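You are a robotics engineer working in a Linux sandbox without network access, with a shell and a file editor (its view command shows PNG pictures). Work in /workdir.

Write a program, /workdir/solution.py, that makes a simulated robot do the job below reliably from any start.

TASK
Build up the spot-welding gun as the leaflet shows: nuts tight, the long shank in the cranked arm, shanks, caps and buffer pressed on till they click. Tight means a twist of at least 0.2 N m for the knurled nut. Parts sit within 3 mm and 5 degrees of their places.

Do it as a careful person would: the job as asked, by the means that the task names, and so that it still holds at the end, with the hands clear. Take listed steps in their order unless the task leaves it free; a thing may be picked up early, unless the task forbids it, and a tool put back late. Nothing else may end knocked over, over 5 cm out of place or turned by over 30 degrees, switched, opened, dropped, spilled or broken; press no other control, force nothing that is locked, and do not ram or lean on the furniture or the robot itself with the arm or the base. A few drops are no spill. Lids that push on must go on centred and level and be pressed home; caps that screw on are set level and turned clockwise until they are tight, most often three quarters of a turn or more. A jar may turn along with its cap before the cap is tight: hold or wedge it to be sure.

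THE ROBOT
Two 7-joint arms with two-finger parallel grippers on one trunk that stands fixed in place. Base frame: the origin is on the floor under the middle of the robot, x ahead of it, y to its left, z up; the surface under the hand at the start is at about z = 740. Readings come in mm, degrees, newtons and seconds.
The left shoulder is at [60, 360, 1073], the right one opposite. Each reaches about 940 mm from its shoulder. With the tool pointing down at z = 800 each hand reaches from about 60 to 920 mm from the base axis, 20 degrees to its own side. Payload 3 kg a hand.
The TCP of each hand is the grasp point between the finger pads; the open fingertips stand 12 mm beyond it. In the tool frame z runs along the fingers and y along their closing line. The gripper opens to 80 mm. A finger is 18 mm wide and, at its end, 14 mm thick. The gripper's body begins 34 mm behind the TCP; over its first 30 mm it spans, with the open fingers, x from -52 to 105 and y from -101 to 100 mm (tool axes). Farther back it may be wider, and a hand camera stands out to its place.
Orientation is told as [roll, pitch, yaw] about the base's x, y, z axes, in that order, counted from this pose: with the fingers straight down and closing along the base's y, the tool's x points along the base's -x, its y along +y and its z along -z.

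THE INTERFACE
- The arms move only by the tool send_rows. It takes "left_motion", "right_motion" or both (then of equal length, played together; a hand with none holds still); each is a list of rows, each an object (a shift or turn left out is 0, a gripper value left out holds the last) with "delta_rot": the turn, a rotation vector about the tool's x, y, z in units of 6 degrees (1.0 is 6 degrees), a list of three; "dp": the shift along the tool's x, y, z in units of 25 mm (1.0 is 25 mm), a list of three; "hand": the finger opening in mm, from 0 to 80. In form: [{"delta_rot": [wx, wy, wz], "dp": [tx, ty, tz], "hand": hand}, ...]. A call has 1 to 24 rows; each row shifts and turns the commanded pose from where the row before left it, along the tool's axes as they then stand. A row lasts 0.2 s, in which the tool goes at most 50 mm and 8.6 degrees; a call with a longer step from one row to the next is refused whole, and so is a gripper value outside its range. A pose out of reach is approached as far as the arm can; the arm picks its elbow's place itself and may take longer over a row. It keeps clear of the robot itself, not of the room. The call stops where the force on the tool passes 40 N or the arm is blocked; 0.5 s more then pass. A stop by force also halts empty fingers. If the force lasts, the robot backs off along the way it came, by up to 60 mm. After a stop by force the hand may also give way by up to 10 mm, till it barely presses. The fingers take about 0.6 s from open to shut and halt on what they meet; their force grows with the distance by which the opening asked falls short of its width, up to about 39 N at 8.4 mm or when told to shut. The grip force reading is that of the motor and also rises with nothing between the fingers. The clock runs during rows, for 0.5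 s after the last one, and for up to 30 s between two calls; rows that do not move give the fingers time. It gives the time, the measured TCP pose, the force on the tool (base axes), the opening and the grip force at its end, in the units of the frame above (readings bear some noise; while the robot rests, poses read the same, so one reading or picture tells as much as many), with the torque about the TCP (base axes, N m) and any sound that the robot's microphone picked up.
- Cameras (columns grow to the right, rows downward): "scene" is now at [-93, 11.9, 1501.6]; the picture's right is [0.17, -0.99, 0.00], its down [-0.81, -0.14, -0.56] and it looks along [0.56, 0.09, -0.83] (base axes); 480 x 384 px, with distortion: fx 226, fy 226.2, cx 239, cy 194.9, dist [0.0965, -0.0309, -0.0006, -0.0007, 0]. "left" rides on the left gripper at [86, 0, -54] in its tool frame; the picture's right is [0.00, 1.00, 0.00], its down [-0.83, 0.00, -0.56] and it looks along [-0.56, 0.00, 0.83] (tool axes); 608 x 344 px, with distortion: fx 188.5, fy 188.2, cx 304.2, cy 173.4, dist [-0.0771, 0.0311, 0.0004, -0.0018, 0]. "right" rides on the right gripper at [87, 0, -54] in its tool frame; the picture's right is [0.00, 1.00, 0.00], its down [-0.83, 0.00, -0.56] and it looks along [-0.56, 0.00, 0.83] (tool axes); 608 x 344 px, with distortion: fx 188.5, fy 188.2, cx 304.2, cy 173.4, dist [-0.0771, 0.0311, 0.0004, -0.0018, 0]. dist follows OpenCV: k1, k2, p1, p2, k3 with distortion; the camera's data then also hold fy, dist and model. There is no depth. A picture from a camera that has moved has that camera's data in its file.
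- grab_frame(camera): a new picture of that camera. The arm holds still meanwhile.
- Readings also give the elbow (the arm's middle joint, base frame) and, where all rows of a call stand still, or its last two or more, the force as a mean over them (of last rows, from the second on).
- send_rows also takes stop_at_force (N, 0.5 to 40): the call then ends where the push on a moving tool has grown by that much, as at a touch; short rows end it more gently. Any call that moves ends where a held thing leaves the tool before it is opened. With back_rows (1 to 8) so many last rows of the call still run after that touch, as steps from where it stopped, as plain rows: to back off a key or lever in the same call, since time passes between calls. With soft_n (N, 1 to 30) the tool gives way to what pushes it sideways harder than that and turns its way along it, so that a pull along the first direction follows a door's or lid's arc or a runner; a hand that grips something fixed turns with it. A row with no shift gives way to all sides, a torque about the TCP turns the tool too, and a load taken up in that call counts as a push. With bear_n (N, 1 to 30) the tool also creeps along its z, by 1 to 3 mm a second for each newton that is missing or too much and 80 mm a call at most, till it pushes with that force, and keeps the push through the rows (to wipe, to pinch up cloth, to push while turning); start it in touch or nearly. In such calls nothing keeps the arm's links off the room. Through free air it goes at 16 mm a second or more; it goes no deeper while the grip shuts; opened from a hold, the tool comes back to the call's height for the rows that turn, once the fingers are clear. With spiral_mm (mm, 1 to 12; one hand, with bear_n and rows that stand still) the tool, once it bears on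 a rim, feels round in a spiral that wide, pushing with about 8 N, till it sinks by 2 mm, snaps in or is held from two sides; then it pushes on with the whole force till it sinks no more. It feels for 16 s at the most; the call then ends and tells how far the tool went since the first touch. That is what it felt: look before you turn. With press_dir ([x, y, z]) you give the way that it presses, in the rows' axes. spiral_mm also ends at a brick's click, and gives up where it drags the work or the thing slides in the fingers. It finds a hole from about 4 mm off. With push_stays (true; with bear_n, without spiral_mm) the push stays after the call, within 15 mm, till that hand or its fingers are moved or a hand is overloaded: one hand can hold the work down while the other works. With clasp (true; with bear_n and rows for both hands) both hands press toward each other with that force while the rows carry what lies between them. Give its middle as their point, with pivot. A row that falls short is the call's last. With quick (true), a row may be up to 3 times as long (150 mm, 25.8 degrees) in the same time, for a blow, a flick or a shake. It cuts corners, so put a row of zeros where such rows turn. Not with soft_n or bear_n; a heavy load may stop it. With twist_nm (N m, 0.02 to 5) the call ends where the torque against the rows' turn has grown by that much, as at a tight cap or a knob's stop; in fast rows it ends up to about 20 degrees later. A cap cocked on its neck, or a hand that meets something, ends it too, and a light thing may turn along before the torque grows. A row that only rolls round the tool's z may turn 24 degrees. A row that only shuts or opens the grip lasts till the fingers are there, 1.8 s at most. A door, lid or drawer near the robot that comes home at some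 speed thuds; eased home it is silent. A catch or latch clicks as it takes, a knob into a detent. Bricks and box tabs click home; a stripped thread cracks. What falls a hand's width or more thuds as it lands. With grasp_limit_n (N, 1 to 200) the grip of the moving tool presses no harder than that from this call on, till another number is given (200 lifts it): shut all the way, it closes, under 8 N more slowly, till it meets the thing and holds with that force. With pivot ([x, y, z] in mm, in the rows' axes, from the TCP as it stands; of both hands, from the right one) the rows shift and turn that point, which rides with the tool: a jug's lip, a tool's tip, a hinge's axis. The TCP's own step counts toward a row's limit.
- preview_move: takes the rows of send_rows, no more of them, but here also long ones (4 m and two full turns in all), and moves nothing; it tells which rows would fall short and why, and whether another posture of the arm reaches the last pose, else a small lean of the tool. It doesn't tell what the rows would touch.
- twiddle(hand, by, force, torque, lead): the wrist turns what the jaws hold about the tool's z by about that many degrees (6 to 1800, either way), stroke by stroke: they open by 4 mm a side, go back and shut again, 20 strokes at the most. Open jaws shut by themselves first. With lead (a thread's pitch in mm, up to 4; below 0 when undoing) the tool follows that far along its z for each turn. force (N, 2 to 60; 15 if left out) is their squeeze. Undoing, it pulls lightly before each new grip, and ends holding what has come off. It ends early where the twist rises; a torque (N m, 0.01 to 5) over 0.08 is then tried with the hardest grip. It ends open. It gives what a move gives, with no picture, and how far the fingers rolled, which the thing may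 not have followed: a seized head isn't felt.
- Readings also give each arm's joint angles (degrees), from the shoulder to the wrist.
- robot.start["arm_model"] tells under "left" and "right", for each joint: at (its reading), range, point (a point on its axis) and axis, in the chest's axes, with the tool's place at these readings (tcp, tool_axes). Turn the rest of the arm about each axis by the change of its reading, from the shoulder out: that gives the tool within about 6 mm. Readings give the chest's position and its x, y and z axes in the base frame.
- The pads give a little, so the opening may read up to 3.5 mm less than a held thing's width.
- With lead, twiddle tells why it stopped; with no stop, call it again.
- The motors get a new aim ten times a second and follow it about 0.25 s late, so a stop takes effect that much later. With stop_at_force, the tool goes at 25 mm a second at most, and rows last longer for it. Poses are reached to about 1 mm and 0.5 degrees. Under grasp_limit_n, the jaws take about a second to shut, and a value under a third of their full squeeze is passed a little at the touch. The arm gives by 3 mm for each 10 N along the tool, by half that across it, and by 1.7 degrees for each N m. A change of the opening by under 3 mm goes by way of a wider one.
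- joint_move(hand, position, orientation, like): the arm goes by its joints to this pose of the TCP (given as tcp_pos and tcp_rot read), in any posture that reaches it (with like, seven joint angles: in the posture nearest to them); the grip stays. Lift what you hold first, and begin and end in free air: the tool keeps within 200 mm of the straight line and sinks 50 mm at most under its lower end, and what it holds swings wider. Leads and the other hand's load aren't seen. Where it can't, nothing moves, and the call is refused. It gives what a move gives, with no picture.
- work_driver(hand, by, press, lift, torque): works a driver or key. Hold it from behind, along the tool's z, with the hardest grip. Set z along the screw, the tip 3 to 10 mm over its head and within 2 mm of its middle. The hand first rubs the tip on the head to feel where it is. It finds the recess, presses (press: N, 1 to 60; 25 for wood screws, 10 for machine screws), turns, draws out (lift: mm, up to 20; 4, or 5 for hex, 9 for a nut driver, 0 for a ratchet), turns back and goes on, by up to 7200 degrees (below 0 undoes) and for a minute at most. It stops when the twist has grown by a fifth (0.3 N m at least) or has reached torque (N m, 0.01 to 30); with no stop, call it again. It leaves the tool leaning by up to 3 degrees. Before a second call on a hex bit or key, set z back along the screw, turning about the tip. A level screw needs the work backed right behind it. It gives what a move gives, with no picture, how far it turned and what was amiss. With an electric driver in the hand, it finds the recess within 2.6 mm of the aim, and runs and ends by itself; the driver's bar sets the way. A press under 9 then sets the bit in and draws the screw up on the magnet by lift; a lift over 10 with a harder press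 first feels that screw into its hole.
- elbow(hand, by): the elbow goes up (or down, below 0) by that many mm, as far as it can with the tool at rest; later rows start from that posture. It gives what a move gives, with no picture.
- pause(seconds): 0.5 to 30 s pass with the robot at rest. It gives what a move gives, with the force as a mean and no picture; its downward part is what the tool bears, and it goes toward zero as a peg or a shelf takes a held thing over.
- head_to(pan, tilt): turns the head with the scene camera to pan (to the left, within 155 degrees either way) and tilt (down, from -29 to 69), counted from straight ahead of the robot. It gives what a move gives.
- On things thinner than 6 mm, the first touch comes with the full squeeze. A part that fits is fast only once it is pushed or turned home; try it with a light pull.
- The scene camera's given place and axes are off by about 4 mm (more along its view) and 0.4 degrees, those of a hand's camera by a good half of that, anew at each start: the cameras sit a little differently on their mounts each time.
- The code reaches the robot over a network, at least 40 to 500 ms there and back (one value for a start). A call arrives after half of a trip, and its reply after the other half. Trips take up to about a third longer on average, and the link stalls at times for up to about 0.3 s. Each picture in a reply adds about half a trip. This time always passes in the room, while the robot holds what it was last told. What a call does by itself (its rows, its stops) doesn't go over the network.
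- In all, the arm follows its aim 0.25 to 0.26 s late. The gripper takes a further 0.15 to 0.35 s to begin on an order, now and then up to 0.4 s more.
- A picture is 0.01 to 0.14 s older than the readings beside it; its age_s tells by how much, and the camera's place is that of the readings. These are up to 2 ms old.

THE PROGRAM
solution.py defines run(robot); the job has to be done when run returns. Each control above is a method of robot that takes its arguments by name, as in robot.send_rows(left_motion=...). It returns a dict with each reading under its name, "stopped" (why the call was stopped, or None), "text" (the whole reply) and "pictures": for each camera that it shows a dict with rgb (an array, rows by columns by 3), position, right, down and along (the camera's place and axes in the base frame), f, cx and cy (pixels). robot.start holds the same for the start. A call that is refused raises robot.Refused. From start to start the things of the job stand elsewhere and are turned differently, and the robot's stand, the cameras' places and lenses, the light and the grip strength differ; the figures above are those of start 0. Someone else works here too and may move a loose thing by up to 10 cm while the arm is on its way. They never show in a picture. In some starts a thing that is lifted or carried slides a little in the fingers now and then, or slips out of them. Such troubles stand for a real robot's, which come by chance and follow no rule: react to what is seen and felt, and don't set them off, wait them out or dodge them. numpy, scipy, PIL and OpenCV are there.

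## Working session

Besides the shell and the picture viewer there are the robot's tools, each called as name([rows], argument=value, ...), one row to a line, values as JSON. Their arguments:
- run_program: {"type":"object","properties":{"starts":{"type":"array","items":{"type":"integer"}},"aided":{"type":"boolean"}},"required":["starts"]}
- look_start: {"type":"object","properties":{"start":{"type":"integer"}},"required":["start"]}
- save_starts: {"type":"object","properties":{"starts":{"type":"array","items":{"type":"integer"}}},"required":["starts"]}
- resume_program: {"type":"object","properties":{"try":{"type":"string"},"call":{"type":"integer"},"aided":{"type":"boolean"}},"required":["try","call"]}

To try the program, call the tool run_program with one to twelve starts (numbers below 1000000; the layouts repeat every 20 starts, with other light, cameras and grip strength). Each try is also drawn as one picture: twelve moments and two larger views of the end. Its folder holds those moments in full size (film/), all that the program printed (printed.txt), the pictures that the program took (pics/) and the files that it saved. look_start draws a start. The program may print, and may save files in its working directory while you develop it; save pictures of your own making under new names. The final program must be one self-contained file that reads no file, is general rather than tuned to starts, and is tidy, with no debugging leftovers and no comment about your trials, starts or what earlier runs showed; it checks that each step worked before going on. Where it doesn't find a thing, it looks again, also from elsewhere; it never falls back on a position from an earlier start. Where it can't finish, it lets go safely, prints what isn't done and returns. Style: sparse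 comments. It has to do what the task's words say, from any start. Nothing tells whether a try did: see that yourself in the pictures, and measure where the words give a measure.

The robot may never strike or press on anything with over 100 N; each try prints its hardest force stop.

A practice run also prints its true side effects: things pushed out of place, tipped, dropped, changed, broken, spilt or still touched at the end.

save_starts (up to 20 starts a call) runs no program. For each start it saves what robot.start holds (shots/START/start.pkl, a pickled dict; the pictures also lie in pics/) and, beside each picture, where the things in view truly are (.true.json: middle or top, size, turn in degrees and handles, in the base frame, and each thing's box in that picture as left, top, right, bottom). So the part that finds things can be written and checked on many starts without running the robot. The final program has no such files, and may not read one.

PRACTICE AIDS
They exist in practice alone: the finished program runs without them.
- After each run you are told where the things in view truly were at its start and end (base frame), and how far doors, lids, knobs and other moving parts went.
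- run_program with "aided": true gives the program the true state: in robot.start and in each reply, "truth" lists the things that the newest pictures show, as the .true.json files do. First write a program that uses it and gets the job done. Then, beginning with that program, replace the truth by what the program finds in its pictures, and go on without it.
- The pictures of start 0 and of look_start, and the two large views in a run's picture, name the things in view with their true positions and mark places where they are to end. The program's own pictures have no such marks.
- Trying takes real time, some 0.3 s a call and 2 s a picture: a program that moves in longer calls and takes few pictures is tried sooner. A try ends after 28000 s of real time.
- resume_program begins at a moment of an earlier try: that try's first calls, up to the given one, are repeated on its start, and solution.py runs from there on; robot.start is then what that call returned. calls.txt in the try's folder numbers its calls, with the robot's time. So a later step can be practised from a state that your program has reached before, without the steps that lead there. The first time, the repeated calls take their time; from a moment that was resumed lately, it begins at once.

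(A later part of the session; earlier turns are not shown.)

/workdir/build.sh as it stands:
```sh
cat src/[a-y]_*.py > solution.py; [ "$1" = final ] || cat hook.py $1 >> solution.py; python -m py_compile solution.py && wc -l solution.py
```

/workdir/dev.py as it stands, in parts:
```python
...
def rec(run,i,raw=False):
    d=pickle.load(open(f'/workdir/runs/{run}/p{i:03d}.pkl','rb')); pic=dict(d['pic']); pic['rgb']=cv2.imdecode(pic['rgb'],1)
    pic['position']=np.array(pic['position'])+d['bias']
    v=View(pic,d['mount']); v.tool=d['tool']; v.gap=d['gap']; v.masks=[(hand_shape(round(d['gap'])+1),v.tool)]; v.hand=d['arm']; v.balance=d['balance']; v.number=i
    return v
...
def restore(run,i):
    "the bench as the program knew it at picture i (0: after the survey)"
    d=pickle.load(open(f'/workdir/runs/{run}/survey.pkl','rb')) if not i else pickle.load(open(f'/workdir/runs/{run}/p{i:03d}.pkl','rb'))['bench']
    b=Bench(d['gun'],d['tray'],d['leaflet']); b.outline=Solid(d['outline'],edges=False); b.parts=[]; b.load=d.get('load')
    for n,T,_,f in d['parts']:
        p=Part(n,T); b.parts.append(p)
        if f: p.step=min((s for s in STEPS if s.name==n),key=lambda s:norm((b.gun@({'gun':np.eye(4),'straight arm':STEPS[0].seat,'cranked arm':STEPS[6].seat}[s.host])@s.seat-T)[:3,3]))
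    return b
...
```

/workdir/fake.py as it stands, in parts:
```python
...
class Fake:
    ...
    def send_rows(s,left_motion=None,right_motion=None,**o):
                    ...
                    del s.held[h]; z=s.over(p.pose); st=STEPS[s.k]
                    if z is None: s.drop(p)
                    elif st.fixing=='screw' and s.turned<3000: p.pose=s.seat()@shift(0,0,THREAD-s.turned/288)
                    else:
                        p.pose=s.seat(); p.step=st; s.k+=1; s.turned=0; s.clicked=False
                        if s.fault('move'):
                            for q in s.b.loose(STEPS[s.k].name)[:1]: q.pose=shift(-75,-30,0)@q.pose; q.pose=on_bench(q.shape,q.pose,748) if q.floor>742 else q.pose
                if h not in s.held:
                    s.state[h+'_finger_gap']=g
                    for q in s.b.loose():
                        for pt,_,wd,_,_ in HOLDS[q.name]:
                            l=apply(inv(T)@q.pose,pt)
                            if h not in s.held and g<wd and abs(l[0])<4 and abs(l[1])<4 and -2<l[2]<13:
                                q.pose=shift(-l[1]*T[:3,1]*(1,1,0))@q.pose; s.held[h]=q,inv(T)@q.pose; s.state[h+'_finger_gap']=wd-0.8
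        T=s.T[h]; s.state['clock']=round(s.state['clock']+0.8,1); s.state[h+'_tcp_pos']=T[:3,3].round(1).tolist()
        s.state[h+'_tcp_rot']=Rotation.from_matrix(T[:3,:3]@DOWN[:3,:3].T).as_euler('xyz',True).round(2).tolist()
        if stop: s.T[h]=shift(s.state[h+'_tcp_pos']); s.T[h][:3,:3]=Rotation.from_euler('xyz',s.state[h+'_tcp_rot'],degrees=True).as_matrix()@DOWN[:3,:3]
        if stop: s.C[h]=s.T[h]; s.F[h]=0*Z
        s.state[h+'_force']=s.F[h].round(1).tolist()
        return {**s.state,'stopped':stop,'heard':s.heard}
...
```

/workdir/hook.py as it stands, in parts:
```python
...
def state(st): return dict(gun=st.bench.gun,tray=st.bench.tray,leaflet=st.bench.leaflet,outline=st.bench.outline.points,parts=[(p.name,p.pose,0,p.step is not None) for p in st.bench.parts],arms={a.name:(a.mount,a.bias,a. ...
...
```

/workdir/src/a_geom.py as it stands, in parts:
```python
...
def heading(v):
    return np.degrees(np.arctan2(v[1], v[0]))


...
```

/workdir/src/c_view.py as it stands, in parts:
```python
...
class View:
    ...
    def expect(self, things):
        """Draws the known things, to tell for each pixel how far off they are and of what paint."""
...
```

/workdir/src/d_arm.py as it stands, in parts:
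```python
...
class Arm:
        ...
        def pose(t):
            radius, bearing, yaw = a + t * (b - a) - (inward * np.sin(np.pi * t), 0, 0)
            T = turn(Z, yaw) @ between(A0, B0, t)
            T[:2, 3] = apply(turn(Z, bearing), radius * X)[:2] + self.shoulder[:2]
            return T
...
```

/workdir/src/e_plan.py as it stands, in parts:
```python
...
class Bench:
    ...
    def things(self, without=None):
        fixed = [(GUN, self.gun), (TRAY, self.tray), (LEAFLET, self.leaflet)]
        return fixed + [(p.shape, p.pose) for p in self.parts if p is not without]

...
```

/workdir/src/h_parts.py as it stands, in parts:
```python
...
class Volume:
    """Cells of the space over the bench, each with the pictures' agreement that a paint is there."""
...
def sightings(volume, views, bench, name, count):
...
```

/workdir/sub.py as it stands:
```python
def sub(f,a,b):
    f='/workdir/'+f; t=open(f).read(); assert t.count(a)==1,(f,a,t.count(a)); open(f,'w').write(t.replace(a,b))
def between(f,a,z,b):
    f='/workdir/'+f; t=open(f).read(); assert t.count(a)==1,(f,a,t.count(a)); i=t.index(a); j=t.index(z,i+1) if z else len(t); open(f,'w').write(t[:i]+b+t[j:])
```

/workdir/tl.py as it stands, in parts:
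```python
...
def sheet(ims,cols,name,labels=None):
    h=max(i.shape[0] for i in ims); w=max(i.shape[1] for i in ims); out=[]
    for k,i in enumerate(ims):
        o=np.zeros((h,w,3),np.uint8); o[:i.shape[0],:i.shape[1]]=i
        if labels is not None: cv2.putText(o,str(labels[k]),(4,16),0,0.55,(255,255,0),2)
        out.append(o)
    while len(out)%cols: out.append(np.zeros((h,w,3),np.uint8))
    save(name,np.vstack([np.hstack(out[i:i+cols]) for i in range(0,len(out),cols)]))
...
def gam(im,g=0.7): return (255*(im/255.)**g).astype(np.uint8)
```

```bash
cd /workdir && export OMP_NUM_THREADS=1; cat > /tmp/g.py <<'EOF'
import sys; sys.path.insert(0,'/workdir')
from dev import *
ims=[gam(np.clip(rec(r,i).img,0,255).astype(np.uint8),0.7) for r,i in (('f13',23),('f13',24),('f10',45),('f10',46))]
sheet(ims,2,'v/a.png',list('abcd'))
b=restore('f13',25); views=[rec('f13',i) for i in (23,24,25)]
b.parts=[p for p in b.parts if p.name!='clamp plate']
for v in views: v.expect(b.things())
vol=Volume(views,['black'],b.outline,np.array((450,-300,744.)),130,112)
print(vol.cells['black'].max(),(vol.cells['black']>.4).sum())
for q,p in sightings(vol,views,b,'clamp plate',1): print(q,p.centre,heading(p.pose[:3,0]))
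EOF
python /tmp/g.py
```

```text
0.9904061 3659
0.26075256573266575 [ 569.22 -398.44  828.96] 96.35129939986017
```

View /workdir/v/a.png

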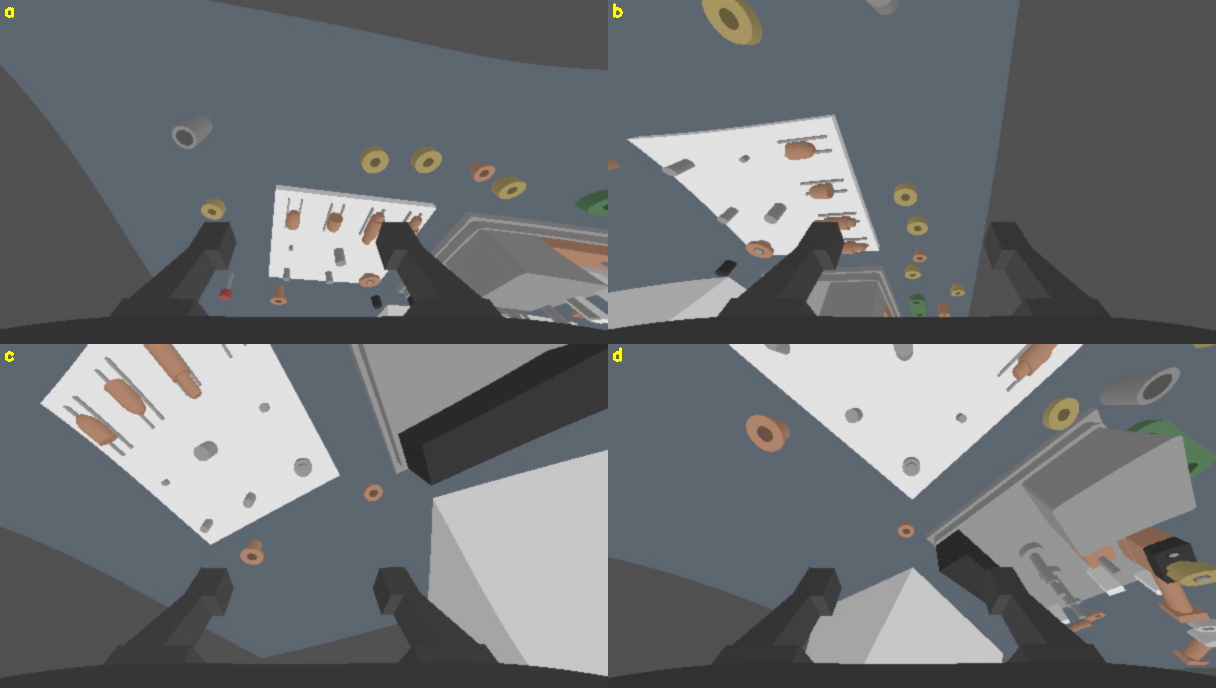

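```bash
cd /workdir && python lg.py f13 0 v | head -24 | cut -c1-200
```

```text
STEP 0 straight arm t72.0 pic20
    [45] l 14  t75.6 [526.0 272.0 797.8] r[-0.0 0.0 62.01] F[0.0 0.0 0.0] M[-0.01 0.02 -0.02] gap 38.0 gf 0.1 q[35 -13 7 131 2 62 41] 
    [46] pic 21 left
  approach p21 q0.95 off [0.1 0.2 -0.2] 0.0 
    [47] l 7 {'stop_at_force': 6} t77.8 [526.1 272.0 770.7] r[-0.0 0.0 62.01] F[0.0 0.0 0.0] M[-0.01 0.02 -0.02] gap 38.0 gf 0.1 q[35 -13 7 131 2 62 41] 
    [48] l 7 {'stop_at_force': 5} t80.0 [526.0 272.1 752.8] r[-0.0 0.0 62.01] F[0.0 0.0 0.0] M[-0.01 0.02 -0.02] gap 38.0 gf 0.1 q[35 -13 7 131 2 62 41] 
    [49] l 2  t81.2 [526.0 272.1 752.8] r[-0.0 0.0 62.01] F[0.0 0.0 0.0] M[-0.01 0.02 -0.02] gap 23.2 gf 0.1 q[35 -13 7 131 2 62 41] 
    [50] pic 22 left
  take gap 23.2/24.0 q0.89 
 !set_down
    [51] l 6  t83.2 [526.0 272.1 875.0] r[-0.0 0.0 62.01] F[0.0 0.0 0.0] M[-0.01 0.02 -0.02] gap 23.2 gf 0.1 q[35 -13 7 131 2 62 41] 
    [52] l 23  t88.6 [449.7 -300.2 775.3] r[0.0 0.0 -0.0] F[0.0 0.0 0.0] M[-0.01 0.02 -0.02] gap 23.2 gf 0.1 q[35 -13 7 131 2 62 41] 
    [53] l 14 {'stop_at_force': 3} t92.0 [449.7 -300.2 752.6] r[0.0 0.0 -0.0] F[0.0 0.0 0.0] M[-0.01 0.02 -0.02] gap 23.2 gf 0.1 q[35 -13 7 131 2 62 41] {'stopped': 'touch'}
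    [54] l 3 {'stop_at_force': 3} t93.2 [449.7 -300.2 752.6] r[0.0 0.0 0.0] F[0.0 0.0 0.0] M[-0.01 0.02 -0.02] gap 23.2 gf 0.1 q[35 -13 7 131 2 62 41] {'stopped': 'touch'}
    [55] l 2  t94.4 [449.7 -300.2 752.6] r[0.0 0.0 0.0] F[0.0 0.0 0.0] M[-0.01 0.02 -0.02] gap 65.2 gf 0.1 q[35 -13 7 131 2 62 41] 
    [56] l 3  t95.8 [449.7 -300.2 787.6] r[0.0 0.0 0.0] F[0.0 0.0 0.0] M[-0.01 0.02 -0.02] gap 65.2 gf 0.1 q[35 -13 7 131 2 62 41] 
 !search clamp plate [449.9 -300.0 744.3]
    [57] l 1  t96.8 [449.7 -300.2 810.0] r[0.0 0.0 0.0] F[0.0 0.0 0.0] M[-0.01 0.02 -0.02] gap 65.2 gf 0.1 q[35 -13 7 131 2 62 41] 
    [58] l 24  t102.4 [482.7 437.9 978.9] r[0.0 0.0 -7.34] F[0.0 0.0 0.0] M[-0.01 0.02 -0.02] gap 65.2 gf 0.1 q[35 -13 7 131 2 62 41] 
    [59] l 9  t105.0 [310.0 539.7 1040.0] r[0.0 0.0 -10.0] F[0.0 0.0 0.0] M[-0.01 0.02 -0.02] gap 65.2 gf 0.1 q[35 -13 7 131 2 62 41] 
    [60] r 11  t108.0 [472.8 -296.4 848.4] r[0.0 0.0 8.74] F[0.0 0.0 0.0] M[-0.02 0.0 0.03] gap 80.0 gf 0.1 q[-1 -6 0 124 0 62 -1] 
    [61] pic 23 right
    [62] r 11  t111.0 [452.4 -277.0 848.3] r[0.0 0.0 83.74] F[0.0 0.0 0.0] M[-0.02 0.0 0.03] gap 80.0 gf 0.1 q[-1 -6 0 124 0 62 -1] 
    [63] pic 24 right
```

```bash
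cd /workdir && python - <<'EOF'
from sub import *
sub('fake.py',"                    s.state[h+'_finger_gap']=g\n","                    g0=s.state[h+'_finger_gap']; s.state[h+'_finger_gap']=g\n")
sub('fake.py',"if h not in s.held and g<wd and","if h not in s.held and g<wd<g0 and")
EOF
sh build.sh; mkdir -p bak/src015 && cp src/*.py bak/src015/
```

```text
2333 solution.py
```

run_program(starts=[21,22,23,24,25,27,29,30,33,38,39], aided=true)

```text
start 21: the program ran to its end; ended at 821 s after 536 calls; force stops 0; side effects: none; picture: runs/015_start21/film.png
truly, at the start (base frame, mm): straight copper arm middle [437.0, 269.0, 750.0], turned 106.0 degrees; black clamp plate middle [456.0, 476.0, 745.0], turned 37.0 degrees; thrust washer middle [677.0, -60.0, 757.0], turned -90.0 degrees; cranked moving arm middle [493.0, 580.0, 760.0], turned 0.0 degrees; large pivot bush middle [759.0, 15.0, 752.0], turned 17.0 degrees; spacer sleeve middle [456.0, -290.0, 755.0], turned 46.0 degrees; green side plate middle [472.0, 34.0, 745.0], turned 11.0 degrees; small link bush middle [391.0, 21.0, 747.0], turned 131.0 degrees; link pin middle [435.0, 86.0, 759.0], turned -134.0 degrees; braided copper shunt middle [751.0, 554.0, 747.0], turned -119.0 degrees; knurled nut middle [384.0, 106.0, 747.0], turned -116.0 degrees; knurled nut middle [667.0, -277.0, 747.0], turned 83.0 degrees; knurled nut middle [445.0, -79.0, 747.0], turned -11.0 degrees; knurled nut middle [433.0, -189.0, 747.0], turned 17.0 degrees; knurled nut middle [461.0, 130.0, 747.0], turned -95.0 degrees; rubber buffer middle [397.0, -118.0, 749.0], turned -55.0 degrees
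truly, at the end (base frame, mm): straight copper arm middle [546.0, 270.0, 785.0], turned -90.0 degrees; black clamp plate middle [546.0, 196.0, 800.0], turned -90.0 degrees; cranked moving arm middle [675.0, 273.0, 795.0], turned -91.0 degrees; large pivot bush middle [646.0, 190.0, 788.0], turned 30.0 degrees; spacer sleeve middle [646.0, 126.0, 785.0], turned 114.0 degrees; green side plate middle [472.0, 34.0, 745.0], turned 11.0 degrees; small link bush middle [709.0, 182.0, 792.0], turned 147.0 degrees; link pin middle [705.0, 171.0, 803.0], turned -20.0 degrees; braided copper shunt middle [751.0, 554.0, 747.0], turned -119.0 degrees; knurled nut middle [384.0, 106.0, 747.0], turned -116.0 degrees; knurled nut middle [667.0, -277.0, 747.0], turned 83.0 degrees; knurled nut middle [445.0, -79.0, 747.0], turned -11.0 degrees; knurled nut middle [433.0, -189.0, 747.0], turned 17.0 degrees; knurled nut middle [546.0, 196.0, 812.0], turned 177.0 degrees; rubber buffer middle [713.0, 234.0, 784.0], turned -9.0 degrees; short electrode shank middle [547.0, -56.0, 756.0], turned 90.0 degrees
Stopped: the hands cannot get at the pin. Not fitted: pin, side plate, nut, nut, shunt, nut, nut, short shank, long shank, cap, cap.

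start 22: the program ran to its end; ended at 1100 s after 646 calls; force stops 1, the hardest at 40 N; side effects: none; picture: runs/015_start22/film.png
truly, at the start (base frame, mm): straight copper arm middle [321.0, 68.0, 750.0], turned -87.0 degrees; black clamp plate middle [582.0, 233.0, 745.0], turned -15.0 degrees; thrust washer middle [577.0, -210.0, 757.0], turned -90.0 degrees; cranked moving arm middle [368.0, 361.0, 760.0], turned 85.0 degrees; large pivot bush middle [685.0, 145.0, 752.0], turned -149.0 degrees; spacer sleeve middle [356.0, -400.0, 755.0], turned -60.0 degrees; green side plate middle [376.0, 70.0, 745.0], turned -94.0 degrees; small link bush middle [646.0, -293.0, 747.0], turned 70.0 degrees; link pin middle [660.0, -77.0, 759.0], turned -95.0 degrees; braided copper shunt middle [599.0, 348.0, 747.0], turned 33.0 degrees; knurled nut middle [305.0, -84.0, 747.0], turned -106.0 degrees; knurled nut middle [306.0, -355.0, 747.0], turned -144.0 degrees; knurled nut middle [331.0, -292.0, 747.0], turned 178.0 degrees; knurled nut middle [309.0, -234.0, 747.0], turned 156.0 degrees; knurled nut middle [381.0, -17.0, 747.0], turned -179.0 degrees; rubber buffer middle [649.0, -197.0, 749.0], turned 18.0 degrees
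truly, at the end (base frame, mm): straight copper arm middle [446.0, 120.0, 785.0], turned -90.0 degrees; black clamp plate middle [446.0, 46.0, 800.0], turned -90.0 degrees; cranked moving arm middle [574.0, 123.0, 795.0], turned -90.0 degrees; large pivot bush middle [546.0, 40.0, 788.0], turned 20.0 degrees; spacer sleeve middle [546.0, -24.0, 785.0], turned -44.0 degrees; green side plate middle [376.0, 70.0, 745.0], turned -94.0 degrees; small link bush middle [608.0, 32.0, 792.0], turned 100.0 degrees; link pin middle [601.0, 44.0, 801.0], turned -161.0 degrees; braided copper shunt middle [599.0, 348.0, 747.0], turned 33.0 degrees; knurled nut middle [446.0, 46.0, 812.0], turned -124.0 degrees; knurled nut middle [306.0, -355.0, 747.0], turned -144.0 degrees; knurled nut middle [331.0, -292.0, 747.0], turned 178.0 degrees; knurled nut middle [309.0, -234.0, 747.0], turned 156.0 degrees; knurled nut middle [381.0, -17.0, 747.0], turned -179.0 degrees; rubber buffer middle [613.0, 84.0, 784.0], turned 77.0 degrees; short electrode shank middle [447.0, -204.0, 756.0], turned 90.0 degrees
Stopped: the hands cannot get at the pin. Not fitted: pin, side plate, nut, nut, shunt, nut, nut, short shank, long shank, cap, cap.

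start 23: the program ran to its end; ended at 1190 s after 694 calls; force stops 0; side effects: none; picture: runs/015_start23/film.png
truly, at the start (base frame, mm): straight copper arm middle [293.0, 279.0, 750.0], turned -89.0 degrees; black clamp plate middle [382.0, 362.0, 745.0], turned -99.0 degrees; thrust washer middle [577.0, -110.0, 757.0], turned -90.0 degrees; cranked moving arm middle [352.0, 530.0, 760.0], turned -119.0 degrees; large pivot bush middle [646.0, -196.0, 752.0], turned -144.0 degrees; spacer sleeve middle [495.0, -62.0, 755.0], turned -81.0 degrees; green side plate middle [529.0, 373.0, 745.0], turned -62.0 degrees; link pin middle [495.0, -268.0, 767.0], turned -175.0 degrees; braided copper shunt middle [619.0, 524.0, 747.0], turned -124.0 degrees; knurled nut middle [349.0, -139.0, 747.0], turned -13.0 degrees; knurled nut middle [315.0, 78.0, 747.0], turned 55.0 degrees; knurled nut middle [344.0, -6.0, 747.0], turned 167.0 degrees; knurled nut middle [328.0, -236.0, 747.0], turned 45.0 degrees; knurled nut middle [665.0, -255.0, 747.0], turned -162.0 degrees; rubber buffer middle [681.0, -172.0, 749.0], turned -99.0 degrees; short electrode shank middle [448.0, -104.0, 756.0], turned 90.0 degrees
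truly, at the end (base frame, mm): straight copper arm middle [446.0, 220.0, 785.0], turned -90.0 degrees; black clamp plate middle [446.0, 146.0, 800.0], turned 90.0 degrees; cranked moving arm middle [577.0, 223.0, 795.0], turned -92.0 degrees; large pivot bush middle [546.0, 140.0, 789.0], turned -179.0 degrees; spacer sleeve middle [546.0, 76.0, 785.0], turned -19.0 degrees; green side plate middle [546.0, 331.0, 745.0], turned -65.0 degrees; small link bush middle [301.0, -163.0, 747.0], turned -175.0 degrees; link pin middle [495.0, -268.0, 767.0], turned -175.0 degrees; braided copper shunt middle [619.0, 524.0, 747.0], turned -124.0 degrees; knurled nut middle [349.0, -139.0, 747.0], turned -13.0 degrees; knurled nut middle [446.0, 146.0, 812.0], turned 42.0 degrees; knurled nut middle [344.0, -6.0, 747.0], turned 167.0 degrees; knurled nut middle [328.0, -236.0, 747.0], turned 45.0 degrees; knurled nut middle [665.0, -255.0, 747.0], turned -162.0 degrees; rubber buffer middle [613.0, 184.0, 784.0], turned -99.0 degrees; short electrode shank middle [448.0, -104.0, 756.0], turned 90.0 degrees
Stopped: the hands cannot get at the large bush. Not fitted: large bush, small bush, pin, side plate, nut, nut, shunt, nut, nut, short shank, long shank, cap, cap.

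start 24: the program ran to its end; ended at 2309 s after 1252 calls; force stops 0; side effects: none; picture: runs/015_start24/film.png
truly, at the start (base frame, mm): straight copper arm middle [299.0, 212.0, 750.0], turned -92.0 degrees; black clamp plate middle [420.0, 267.0, 745.0], turned 142.0 degrees; thrust washer middle [491.0, -181.0, 757.0], turned -82.0 degrees; cranked moving arm middle [313.0, 497.0, 760.0], turned -96.0 degrees; large pivot bush middle [654.0, -156.0, 752.0], turned 127.0 degrees; spacer sleeve middle [676.0, -77.0, 755.0], turned 48.0 degrees; green side plate middle [298.0, 19.0, 745.0], turned 9.0 degrees; small link bush middle [299.0, -293.0, 747.0], turned -46.0 degrees; braided copper shunt middle [472.0, 542.0, 747.0], turned 1.0 degrees; knurled nut middle [361.0, -118.0, 747.0], turned 87.0 degrees; knurled nut middle [286.0, -346.0, 747.0], turned 13.0 degrees; knurled nut middle [291.0, -199.0, 747.0], turned 124.0 degrees; knurled nut middle [311.0, -36.0, 747.0], turned 179.0 degrees; knurled nut middle [489.0, -118.0, 747.0], turned 12.0 degrees; rubber buffer middle [753.0, -166.0, 749.0], turned 8.0 degrees; short electrode shank middle [362.0, -193.0, 756.0], turned 98.0 degrees
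truly, at the end (base frame, mm): straight copper arm middle [396.0, 170.0, 785.0], turned -90.0 degrees; black clamp plate middle [396.0, 96.0, 800.0], turned 91.0 degrees; cranked moving arm middle [529.0, 172.0, 795.0], turned -94.0 degrees; large pivot bush middle [496.0, 91.0, 788.0], turned 149.0 degrees; spacer sleeve middle [496.0, 26.0, 785.0], turned -39.0 degrees; green side plate middle [496.0, 58.0, 805.0], turned 90.0 degrees; small link bush middle [557.0, 78.0, 796.0], turned -6.0 degrees; link pin middle [557.0, 78.0, 796.0], turned 53.0 degrees; braided copper shunt middle [487.0, 100.0, 802.0], turned -92.0 degrees; knurled nut middle [496.0, 26.0, 818.0], turned 122.0 degrees; knurled nut middle [532.0, 149.0, 807.0], turned 53.0 degrees; knurled nut middle [442.0, 52.0, 807.0], turned 62.0 degrees; knurled nut middle [396.0, 96.0, 812.0], turned 130.0 degrees; knurled nut middle [496.0, 90.0, 818.0], turned 81.0 degrees; rubber buffer middle [563.0, 134.0, 784.0], turned 36.0 degrees; short electrode shank middle [411.0, 265.0, 784.0], turned 91.0 degrees

start 25: the program ran to its end; ended at 3398 s after 2016 calls; force stops 0; side effects: none; picture: runs/015_start25/film.png
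truly, at the start (base frame, mm): straight copper arm middle [312.0, 296.0, 750.0], turned -87.0 degrees; black clamp plate middle [566.0, 428.0, 745.0], turned -170.0 degrees; thrust washer middle [588.0, -87.0, 757.0], turned -90.0 degrees; cranked moving arm middle [334.0, 539.0, 760.0], turned -93.0 degrees; large pivot bush middle [526.0, 3.0, 751.0], turned -180.0 degrees; spacer sleeve middle [505.0, -85.0, 763.0], turned 13.0 degrees; green side plate middle [443.0, 402.0, 745.0], turned 83.0 degrees; small link bush middle [382.0, -100.0, 747.0], turned -31.0 degrees; link pin middle [303.0, -148.0, 759.0], turned 124.0 degrees; braided copper shunt middle [489.0, 579.0, 747.0], turned 30.0 degrees; knurled nut middle [391.0, 212.0, 747.0], turned 131.0 degrees; knurled nut middle [480.0, -293.0, 747.0], turned 108.0 degrees; knurled nut middle [313.0, -33.0, 747.0], turned 12.0 degrees; knurled nut middle [391.0, -31.0, 747.0], turned 65.0 degrees; knurled nut middle [384.0, -294.0, 747.0], turned -146.0 degrees; rubber buffer middle [659.0, -114.0, 749.0], turned 148.0 degrees
truly, at the end (base frame, mm): straight copper arm middle [445.0, 270.0, 785.0], turned -89.0 degrees; black clamp plate middle [446.0, 196.0, 800.0], turned 90.0 degrees; cranked moving arm middle [578.0, 272.0, 795.0], turned -93.0 degrees; spacer sleeve middle [546.0, 126.0, 785.0], turned 12.0 degrees; green side plate middle [546.0, 158.0, 805.0], turned -90.0 degrees; small link bush middle [607.0, 178.0, 796.0], turned -6.0 degrees; link pin middle [607.0, 178.0, 797.0], turned 167.0 degrees; braided copper shunt middle [537.0, 200.0, 802.0], turned -92.0 degrees; knurled nut middle [581.0, 249.0, 807.0], turned 124.0 degrees; knurled nut middle [546.0, 126.0, 818.0], turned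 155.0 degrees; knurled nut middle [546.0, 190.0, 818.0], turned 61.0 degrees; knurled nut middle [446.0, 196.0, 812.0], turned 62.0 degrees; knurled nut middle [492.0, 152.0, 807.0], turned 162.0 degrees; rubber buffer middle [613.0, 234.0, 784.0], turned 177.0 degrees; short electrode shank middle [460.0, 365.0, 784.0], turned 94.0 degrees; domed electrode cap middle [482.0, 366.0, 783.0], turned 94.0 degrees
Stopped: the hands cannot get at the cap. Not fitted: cap.

start 27: the program ran to its end; ended at 1411 s after 718 calls; force stops 0; side effects: none; picture: runs/015_start27/film.png
truly, at the start (base frame, mm): straight copper arm middle [560.0, 295.0, 750.0], turned -90.0 degrees; black clamp plate middle [571.0, 138.0, 745.0], turned 11.0 degrees; thrust washer middle [788.0, -34.0, 757.0], turned -91.0 degrees; cranked moving arm middle [569.0, 600.0, 760.0], turned -90.0 degrees; large pivot bush middle [515.0, -240.0, 752.0], turned -55.0 degrees; spacer sleeve middle [862.0, 146.0, 749.0], turned -82.0 degrees; green side plate middle [725.0, 468.0, 745.0], turned -62.0 degrees; small link bush middle [848.0, -8.0, 747.0], turned -132.0 degrees; link pin middle [835.0, 39.0, 759.0], turned 131.0 degrees; braided copper shunt middle [782.0, 697.0, 747.0], turned -154.0 degrees; knurled nut middle [589.0, 4.0, 747.0], turned -76.0 degrees; knurled nut middle [652.0, 34.0, 747.0], turned -75.0 degrees; knurled nut middle [580.0, -175.0, 747.0], turned 11.0 degrees; knurled nut middle [897.0, -89.0, 747.0], turned 107.0 degrees; knurled nut middle [593.0, -111.0, 747.0], turned -168.0 degrees; rubber buffer middle [559.0, -58.0, 749.0], turned -44.0 degrees
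truly, at the end (base frame, mm): 
Stopped: the small bush would not go on. Not fitted: small bush, pin, side plate, nut, nut, shunt, nut, nut, short shank, long shank, cap, cap.

start 29: the program ran to its end; ended at 492 s after 292 calls; force stops 0; side effects: none; picture: runs/015_start29/film.png
truly, at the start (base frame, mm): straight copper arm middle [323.0, 161.0, 750.0], turned -85.0 degrees; black clamp plate middle [548.0, 312.0, 745.0], turned -59.0 degrees; thrust washer middle [580.0, -133.0, 757.0], turned -85.0 degrees; cranked moving arm middle [349.0, 406.0, 760.0], turned 81.0 degrees; large pivot bush middle [360.0, -317.0, 752.0], turned 8.0 degrees; spacer sleeve middle [544.0, -298.0, 763.0], turned -143.0 degrees; green side plate middle [387.0, 95.0, 745.0], turned -88.0 degrees; small link bush middle [584.0, -250.0, 756.0], turned 88.0 degrees; link pin middle [304.0, -152.0, 759.0], turned 21.0 degrees; braided copper shunt middle [528.0, 475.0, 747.0], turned -129.0 degrees; knurled nut middle [461.0, 281.0, 747.0], turned -81.0 degrees; knurled nut middle [316.0, -79.0, 747.0], turned 51.0 degrees; knurled nut middle [363.0, 5.0, 747.0], turned 12.0 degrees; knurled nut middle [666.0, -164.0, 747.0], turned -30.0 degrees; knurled nut middle [660.0, -356.0, 747.0], turned -158.0 degrees; rubber buffer middle [495.0, -377.0, 749.0], turned 172.0 degrees
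truly, at the end (base frame, mm): straight copper arm middle [446.0, 170.0, 785.0], turned -90.0 degrees; black clamp plate middle [446.0, 96.0, 800.0], turned -90.0 degrees; thrust washer middle [533.0, -25.0, 762.0], turned 36.0 degrees; cranked moving arm middle [349.0, 406.0, 760.0], turned 81.0 degrees; large pivot bush middle [360.0, -317.0, 752.0], turned 8.0 degrees; spacer sleeve middle [544.0, -298.0, 763.0], turned -143.0 degrees; green side plate middle [387.0, 95.0, 745.0], turned -88.0 degrees; small link bush middle [584.0, -250.0, 755.0], turned 88.0 degrees; link pin middle [304.0, -152.0, 759.0], turned 21.0 degrees; braided copper shunt middle [528.0, 475.0, 747.0], turned -129.0 degrees; knurled nut middle [446.0, 96.0, 812.0], turned 165.0 degrees; knurled nut middle [316.0, -79.0, 747.0], turned 51.0 degrees; knurled nut middle [363.0, 5.0, 747.0], turned 12.0 degrees; knurled nut middle [666.0, -164.0, 747.0], turned -30.0 degrees; knurled nut middle [660.0, -356.0, 747.0], turned -158.0 degrees; rubber buffer middle [613.0, 134.0, 784.0], turned -144.0 degrees
Stopped: the hands cannot get at the washer. Not fitted: washer, sleeve, cranked arm, large bush, small bush, pin, side plate, nut, nut, shunt, nut, nut, short shank, long shank, cap, cap.

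start 30: the program ran to its end; ended at 2658 s after 1501 calls; force stops 0; side effects: none; picture: runs/015_start30/film.png
truly, at the start (base frame, mm): straight copper arm middle [428.0, 391.0, 750.0], turned -79.0 degrees; black clamp plate middle [428.0, 187.0, 745.0], turned 100.0 degrees; thrust washer middle [677.0, -10.0, 757.0], turned -90.0 degrees; cranked moving arm middle [515.0, 678.0, 760.0], turned -109.0 degrees; large pivot bush middle [740.0, -124.0, 752.0], turned 125.0 degrees; spacer sleeve middle [506.0, 72.0, 755.0], turned -171.0 degrees; green side plate middle [493.0, 163.0, 745.0], turned 107.0 degrees; small link bush middle [738.0, 41.0, 747.0], turned -176.0 degrees; link pin middle [449.0, -87.0, 759.0], turned -11.0 degrees; braided copper shunt middle [688.0, 442.0, 747.0], turned -172.0 degrees; knurled nut middle [561.0, 419.0, 747.0], turned -19.0 degrees; knurled nut middle [466.0, -219.0, 747.0], turned 104.0 degrees; knurled nut middle [549.0, 51.0, 747.0], turned -118.0 degrees; knurled nut middle [458.0, 76.0, 747.0], turned -117.0 degrees; knurled nut middle [410.0, 12.0, 747.0], turned -79.0 degrees; rubber buffer middle [398.0, -109.0, 749.0], turned -118.0 degrees
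truly, at the end (base frame, mm): straight copper arm middle [545.0, 320.0, 785.0], turned -89.0 degrees; black clamp plate middle [546.0, 246.0, 800.0], turned 91.0 degrees; cranked moving arm middle [679.0, 322.0, 795.0], turned -94.0 degrees; large pivot bush middle [646.0, 241.0, 788.0], turned 152.0 degrees; spacer sleeve middle [646.0, 176.0, 785.0], turned -22.0 degrees; green side plate middle [646.0, 208.0, 805.0], turned 90.0 degrees; small link bush middle [707.0, 228.0, 796.0], turned -77.0 degrees; link pin middle [707.0, 228.0, 797.0], turned 8.0 degrees; braided copper shunt middle [637.0, 250.0, 802.0], turned -92.0 degrees; knurled nut middle [546.0, 246.0, 812.0], turned -152.0 degrees; knurled nut middle [592.0, 202.0, 807.0], turned 73.0 degrees; knurled nut middle [681.0, 299.0, 807.0], turned -49.0 degrees; knurled nut middle [646.0, 240.0, 818.0], turned -116.0 degrees; knurled nut middle [646.0, 176.0, 818.0], turned -45.0 degrees; rubber buffer middle [713.0, 284.0, 784.0], turned -87.0 degrees; short electrode shank middle [560.0, 415.0, 785.0], turned 91.0 degrees
Stopped: the cap is nowhere to be seen. Not fitted: cap.

start 33: the program ran to its end; ended at 2280 s after 1269 calls; force stops 0; side effects: none; picture: runs/015_start33/film.png
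truly, at the start (base frame, mm): straight copper arm middle [426.0, 187.0, 750.0], turned -89.0 degrees; black clamp plate middle [526.0, 272.0, 745.0], turned -118.0 degrees; thrust washer middle [677.0, -160.0, 757.0], turned -90.0 degrees; cranked moving arm middle [538.0, 429.0, 760.0], turned -91.0 degrees; large pivot bush middle [758.0, -300.0, 752.0], turned -93.0 degrees; spacer sleeve middle [459.0, -394.0, 755.0], turned 89.0 degrees; green side plate middle [481.0, 79.0, 745.0], turned -90.0 degrees; small link bush middle [461.0, -116.0, 747.0], turned -83.0 degrees; link pin middle [724.0, -385.0, 759.0], turned -146.0 degrees; braided copper shunt middle [690.0, 338.0, 747.0], turned -156.0 degrees; knurled nut middle [476.0, -71.0, 747.0], turned -125.0 degrees; knurled nut middle [403.0, 4.0, 747.0], turned -154.0 degrees; knurled nut middle [466.0, -232.0, 747.0], turned 171.0 degrees; knurled nut middle [557.0, -391.0, 747.0], turned 67.0 degrees; knurled nut middle [458.0, -181.0, 747.0], turned 174.0 degrees; rubber buffer middle [775.0, -106.0, 749.0], turned 179.0 degrees
truly, at the end (base frame, mm): straight copper arm middle [545.0, 170.0, 785.0], turned -89.0 degrees; black clamp plate middle [546.0, 96.0, 800.0], turned -90.0 degrees; cranked moving arm middle [678.0, 172.0, 795.0], turned -93.0 degrees; large pivot bush middle [646.0, 91.0, 788.0], turned -56.0 degrees; spacer sleeve middle [646.0, 27.0, 785.0], turned 119.0 degrees; green side plate middle [646.0, 58.0, 805.0], turned -90.0 degrees; small link bush middle [706.0, 78.0, 796.0], turned -8.0 degrees; link pin middle [706.0, 78.0, 797.0], turned -126.0 degrees; braided copper shunt middle [636.0, 100.0, 802.0], turned -91.0 degrees; knurled nut middle [646.0, 90.0, 818.0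], turned -120.0 degrees; knurled nut middle [546.0, 96.0, 812.0], turned -153.0 degrees; knurled nut middle [592.0, 52.0, 807.0], turned -148.0 degrees; knurled nut middle [681.0, 149.0, 807.0], turned 46.0 degrees; knurled nut middle [646.0, 26.0, 818.0], turned -153.0 degrees; rubber buffer middle [713.0, 134.0, 784.0], turned -167.0 degrees; short electrode shank middle [560.0, 265.0, 784.0], turned 90.0 degrees

start 38: the program ran to its end; ended at 1681 s after 694 calls; force stops 20, the hardest at 50 N; side effects: none; picture: runs/015_start38/film.png
truly, at the start (base frame, mm): straight copper arm middle [372.0, 230.0, 750.0], turned -90.0 degrees; black clamp plate middle [620.0, 397.0, 745.0], turned -63.0 degrees; thrust washer middle [627.0, -110.0, 757.0], turned -90.0 degrees; cranked moving arm middle [400.0, 498.0, 760.0], turned -101.0 degrees; large pivot bush middle [438.0, -258.0, 752.0], turned 106.0 degrees; spacer sleeve middle [377.0, 6.0, 755.0], turned 169.0 degrees; green side plate middle [421.0, 171.0, 745.0], turned -96.0 degrees; small link bush middle [679.0, -309.0, 747.0], turned 54.0 degrees; link pin middle [520.0, -303.0, 759.0], turned 9.0 degrees; braided copper shunt middle [644.0, 648.0, 747.0], turned 60.0 degrees; knurled nut middle [359.0, -75.0, 747.0], turned -160.0 degrees; knurled nut middle [726.0, -32.0, 747.0], turned 129.0 degrees; knurled nut middle [375.0, 70.0, 747.0], turned -38.0 degrees; knurled nut middle [464.0, 73.0, 748.0], turned 12.0 degrees; knurled nut middle [384.0, -273.0, 747.0], turned -91.0 degrees; rubber buffer middle [669.0, -201.0, 749.0], turned -92.0 degrees
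truly, at the end (base frame, mm): straight copper arm middle [496.0, 220.0, 785.0], turned -90.0 degrees; black clamp plate middle [496.0, 146.0, 800.0], turned -90.0 degrees; thrust washer middle [596.0, 140.0, 772.0], turned -62.0 degrees; cranked moving arm middle [400.0, 498.0, 760.0], turned -101.0 degrees; large pivot bush middle [438.0, -258.0, 752.0], turned 106.0 degrees; spacer sleeve middle [368.0, 9.0, 755.0], turned 172.0 degrees; green side plate middle [421.0, 171.0, 745.0], turned -96.0 degrees; link pin middle [520.0, -303.0, 759.0], turned 9.0 degrees; braided copper shunt middle [644.0, 648.0, 747.0], turned 60.0 degrees; knurled nut middle [359.0, -75.0, 747.0], turned -160.0 degrees; knurled nut middle [726.0, -32.0, 747.0], turned 129.0 degrees; knurled nut middle [496.0, 146.0, 812.0], turned -38.0 degrees; knurled nut middle [464.0, 73.0, 748.0], turned 12.0 degrees; knurled nut middle [384.0, -273.0, 747.0], turned -91.0 degrees; rubber buffer middle [663.0, 184.0, 784.0], turned 162.0 degrees; short electrode shank middle [497.0, -104.0, 756.0], turned 90.0 degrees
Stopped: the sleeve would not go on. Not fitted: sleeve, cranked arm, large bush, small bush, pin, side plate, nut, nut, shunt, nut, nut, short shank, long shank, cap, cap.

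start 39: the program ran to its end; ended at 2586 s after 1278 calls; force stops 0; side effects: none; picture: runs/015_start39/film.png
truly, at the start (base frame, mm): straight copper arm middle [410.0, 194.0, 750.0], turned -88.0 degrees; black clamp plate middle [529.0, 284.0, 745.0], turned -2.0 degrees; thrust washer middle [678.0, -154.0, 757.0], turned -98.0 degrees; cranked moving arm middle [451.0, 466.0, 760.0], turned -109.0 degrees; large pivot bush middle [420.0, -341.0, 752.0], turned -176.0 degrees; spacer sleeve middle [746.0, -113.0, 755.0], turned -157.0 degrees; green side plate middle [474.0, 102.0, 745.0], turned -97.0 degrees; small link bush middle [617.0, -291.0, 755.0], turned 59.0 degrees; link pin middle [543.0, -375.0, 759.0], turned -30.0 degrees; braided copper shunt middle [676.0, 398.0, 747.0], turned 78.0 degrees; knurled nut middle [462.0, 213.0, 747.0], turned -32.0 degrees; knurled nut middle [465.0, -98.0, 747.0], turned 40.0 degrees; knurled nut middle [470.0, -48.0, 747.0], turned 101.0 degrees; knurled nut middle [595.0, -399.0, 747.0], turned -89.0 degrees; knurled nut middle [464.0, -252.0, 747.0], turned -132.0 degrees; rubber buffer middle [707.0, -349.0, 749.0], turned -178.0 degrees
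truly, at the end (base frame, mm): straight copper arm middle [545.0, 170.0, 785.0], turned -89.0 degrees; black clamp plate middle [546.0, 96.0, 800.0], turned -90.0 degrees; cranked moving arm middle [679.0, 172.0, 795.0], turned -94.0 degrees; large pivot bush middle [646.0, 91.0, 788.0], turned -150.0 degrees; spacer sleeve middle [646.0, 26.0, 785.0], turned -117.0 degrees; green side plate middle [646.0, 58.0, 805.0], turned -90.0 degrees; small link bush middle [707.0, 78.0, 796.0], turned 66.0 degrees; link pin middle [707.0, 78.0, 797.0], turned 31.0 degrees; braided copper shunt middle [637.0, 100.0, 802.0], turned -91.0 degrees; knurled nut middle [546.0, 96.0, 812.0], turned -91.0 degrees; knurled nut middle [646.0, 26.0, 818.0], turned 44.0 degrees; knurled nut middle [646.0, 90.0, 818.0], turned 123.0 degrees; knurled nut middle [682.0, 149.0, 807.0], turned -109.0 degrees; knurled nut middle [592.0, 52.0, 807.0], turned -75.0 degrees; rubber buffer middle [713.0, 134.0, 784.0], turned -163.0 degrees; short electrode shank middle [560.0, 265.0, 784.0], turned 91.0 degrees
```

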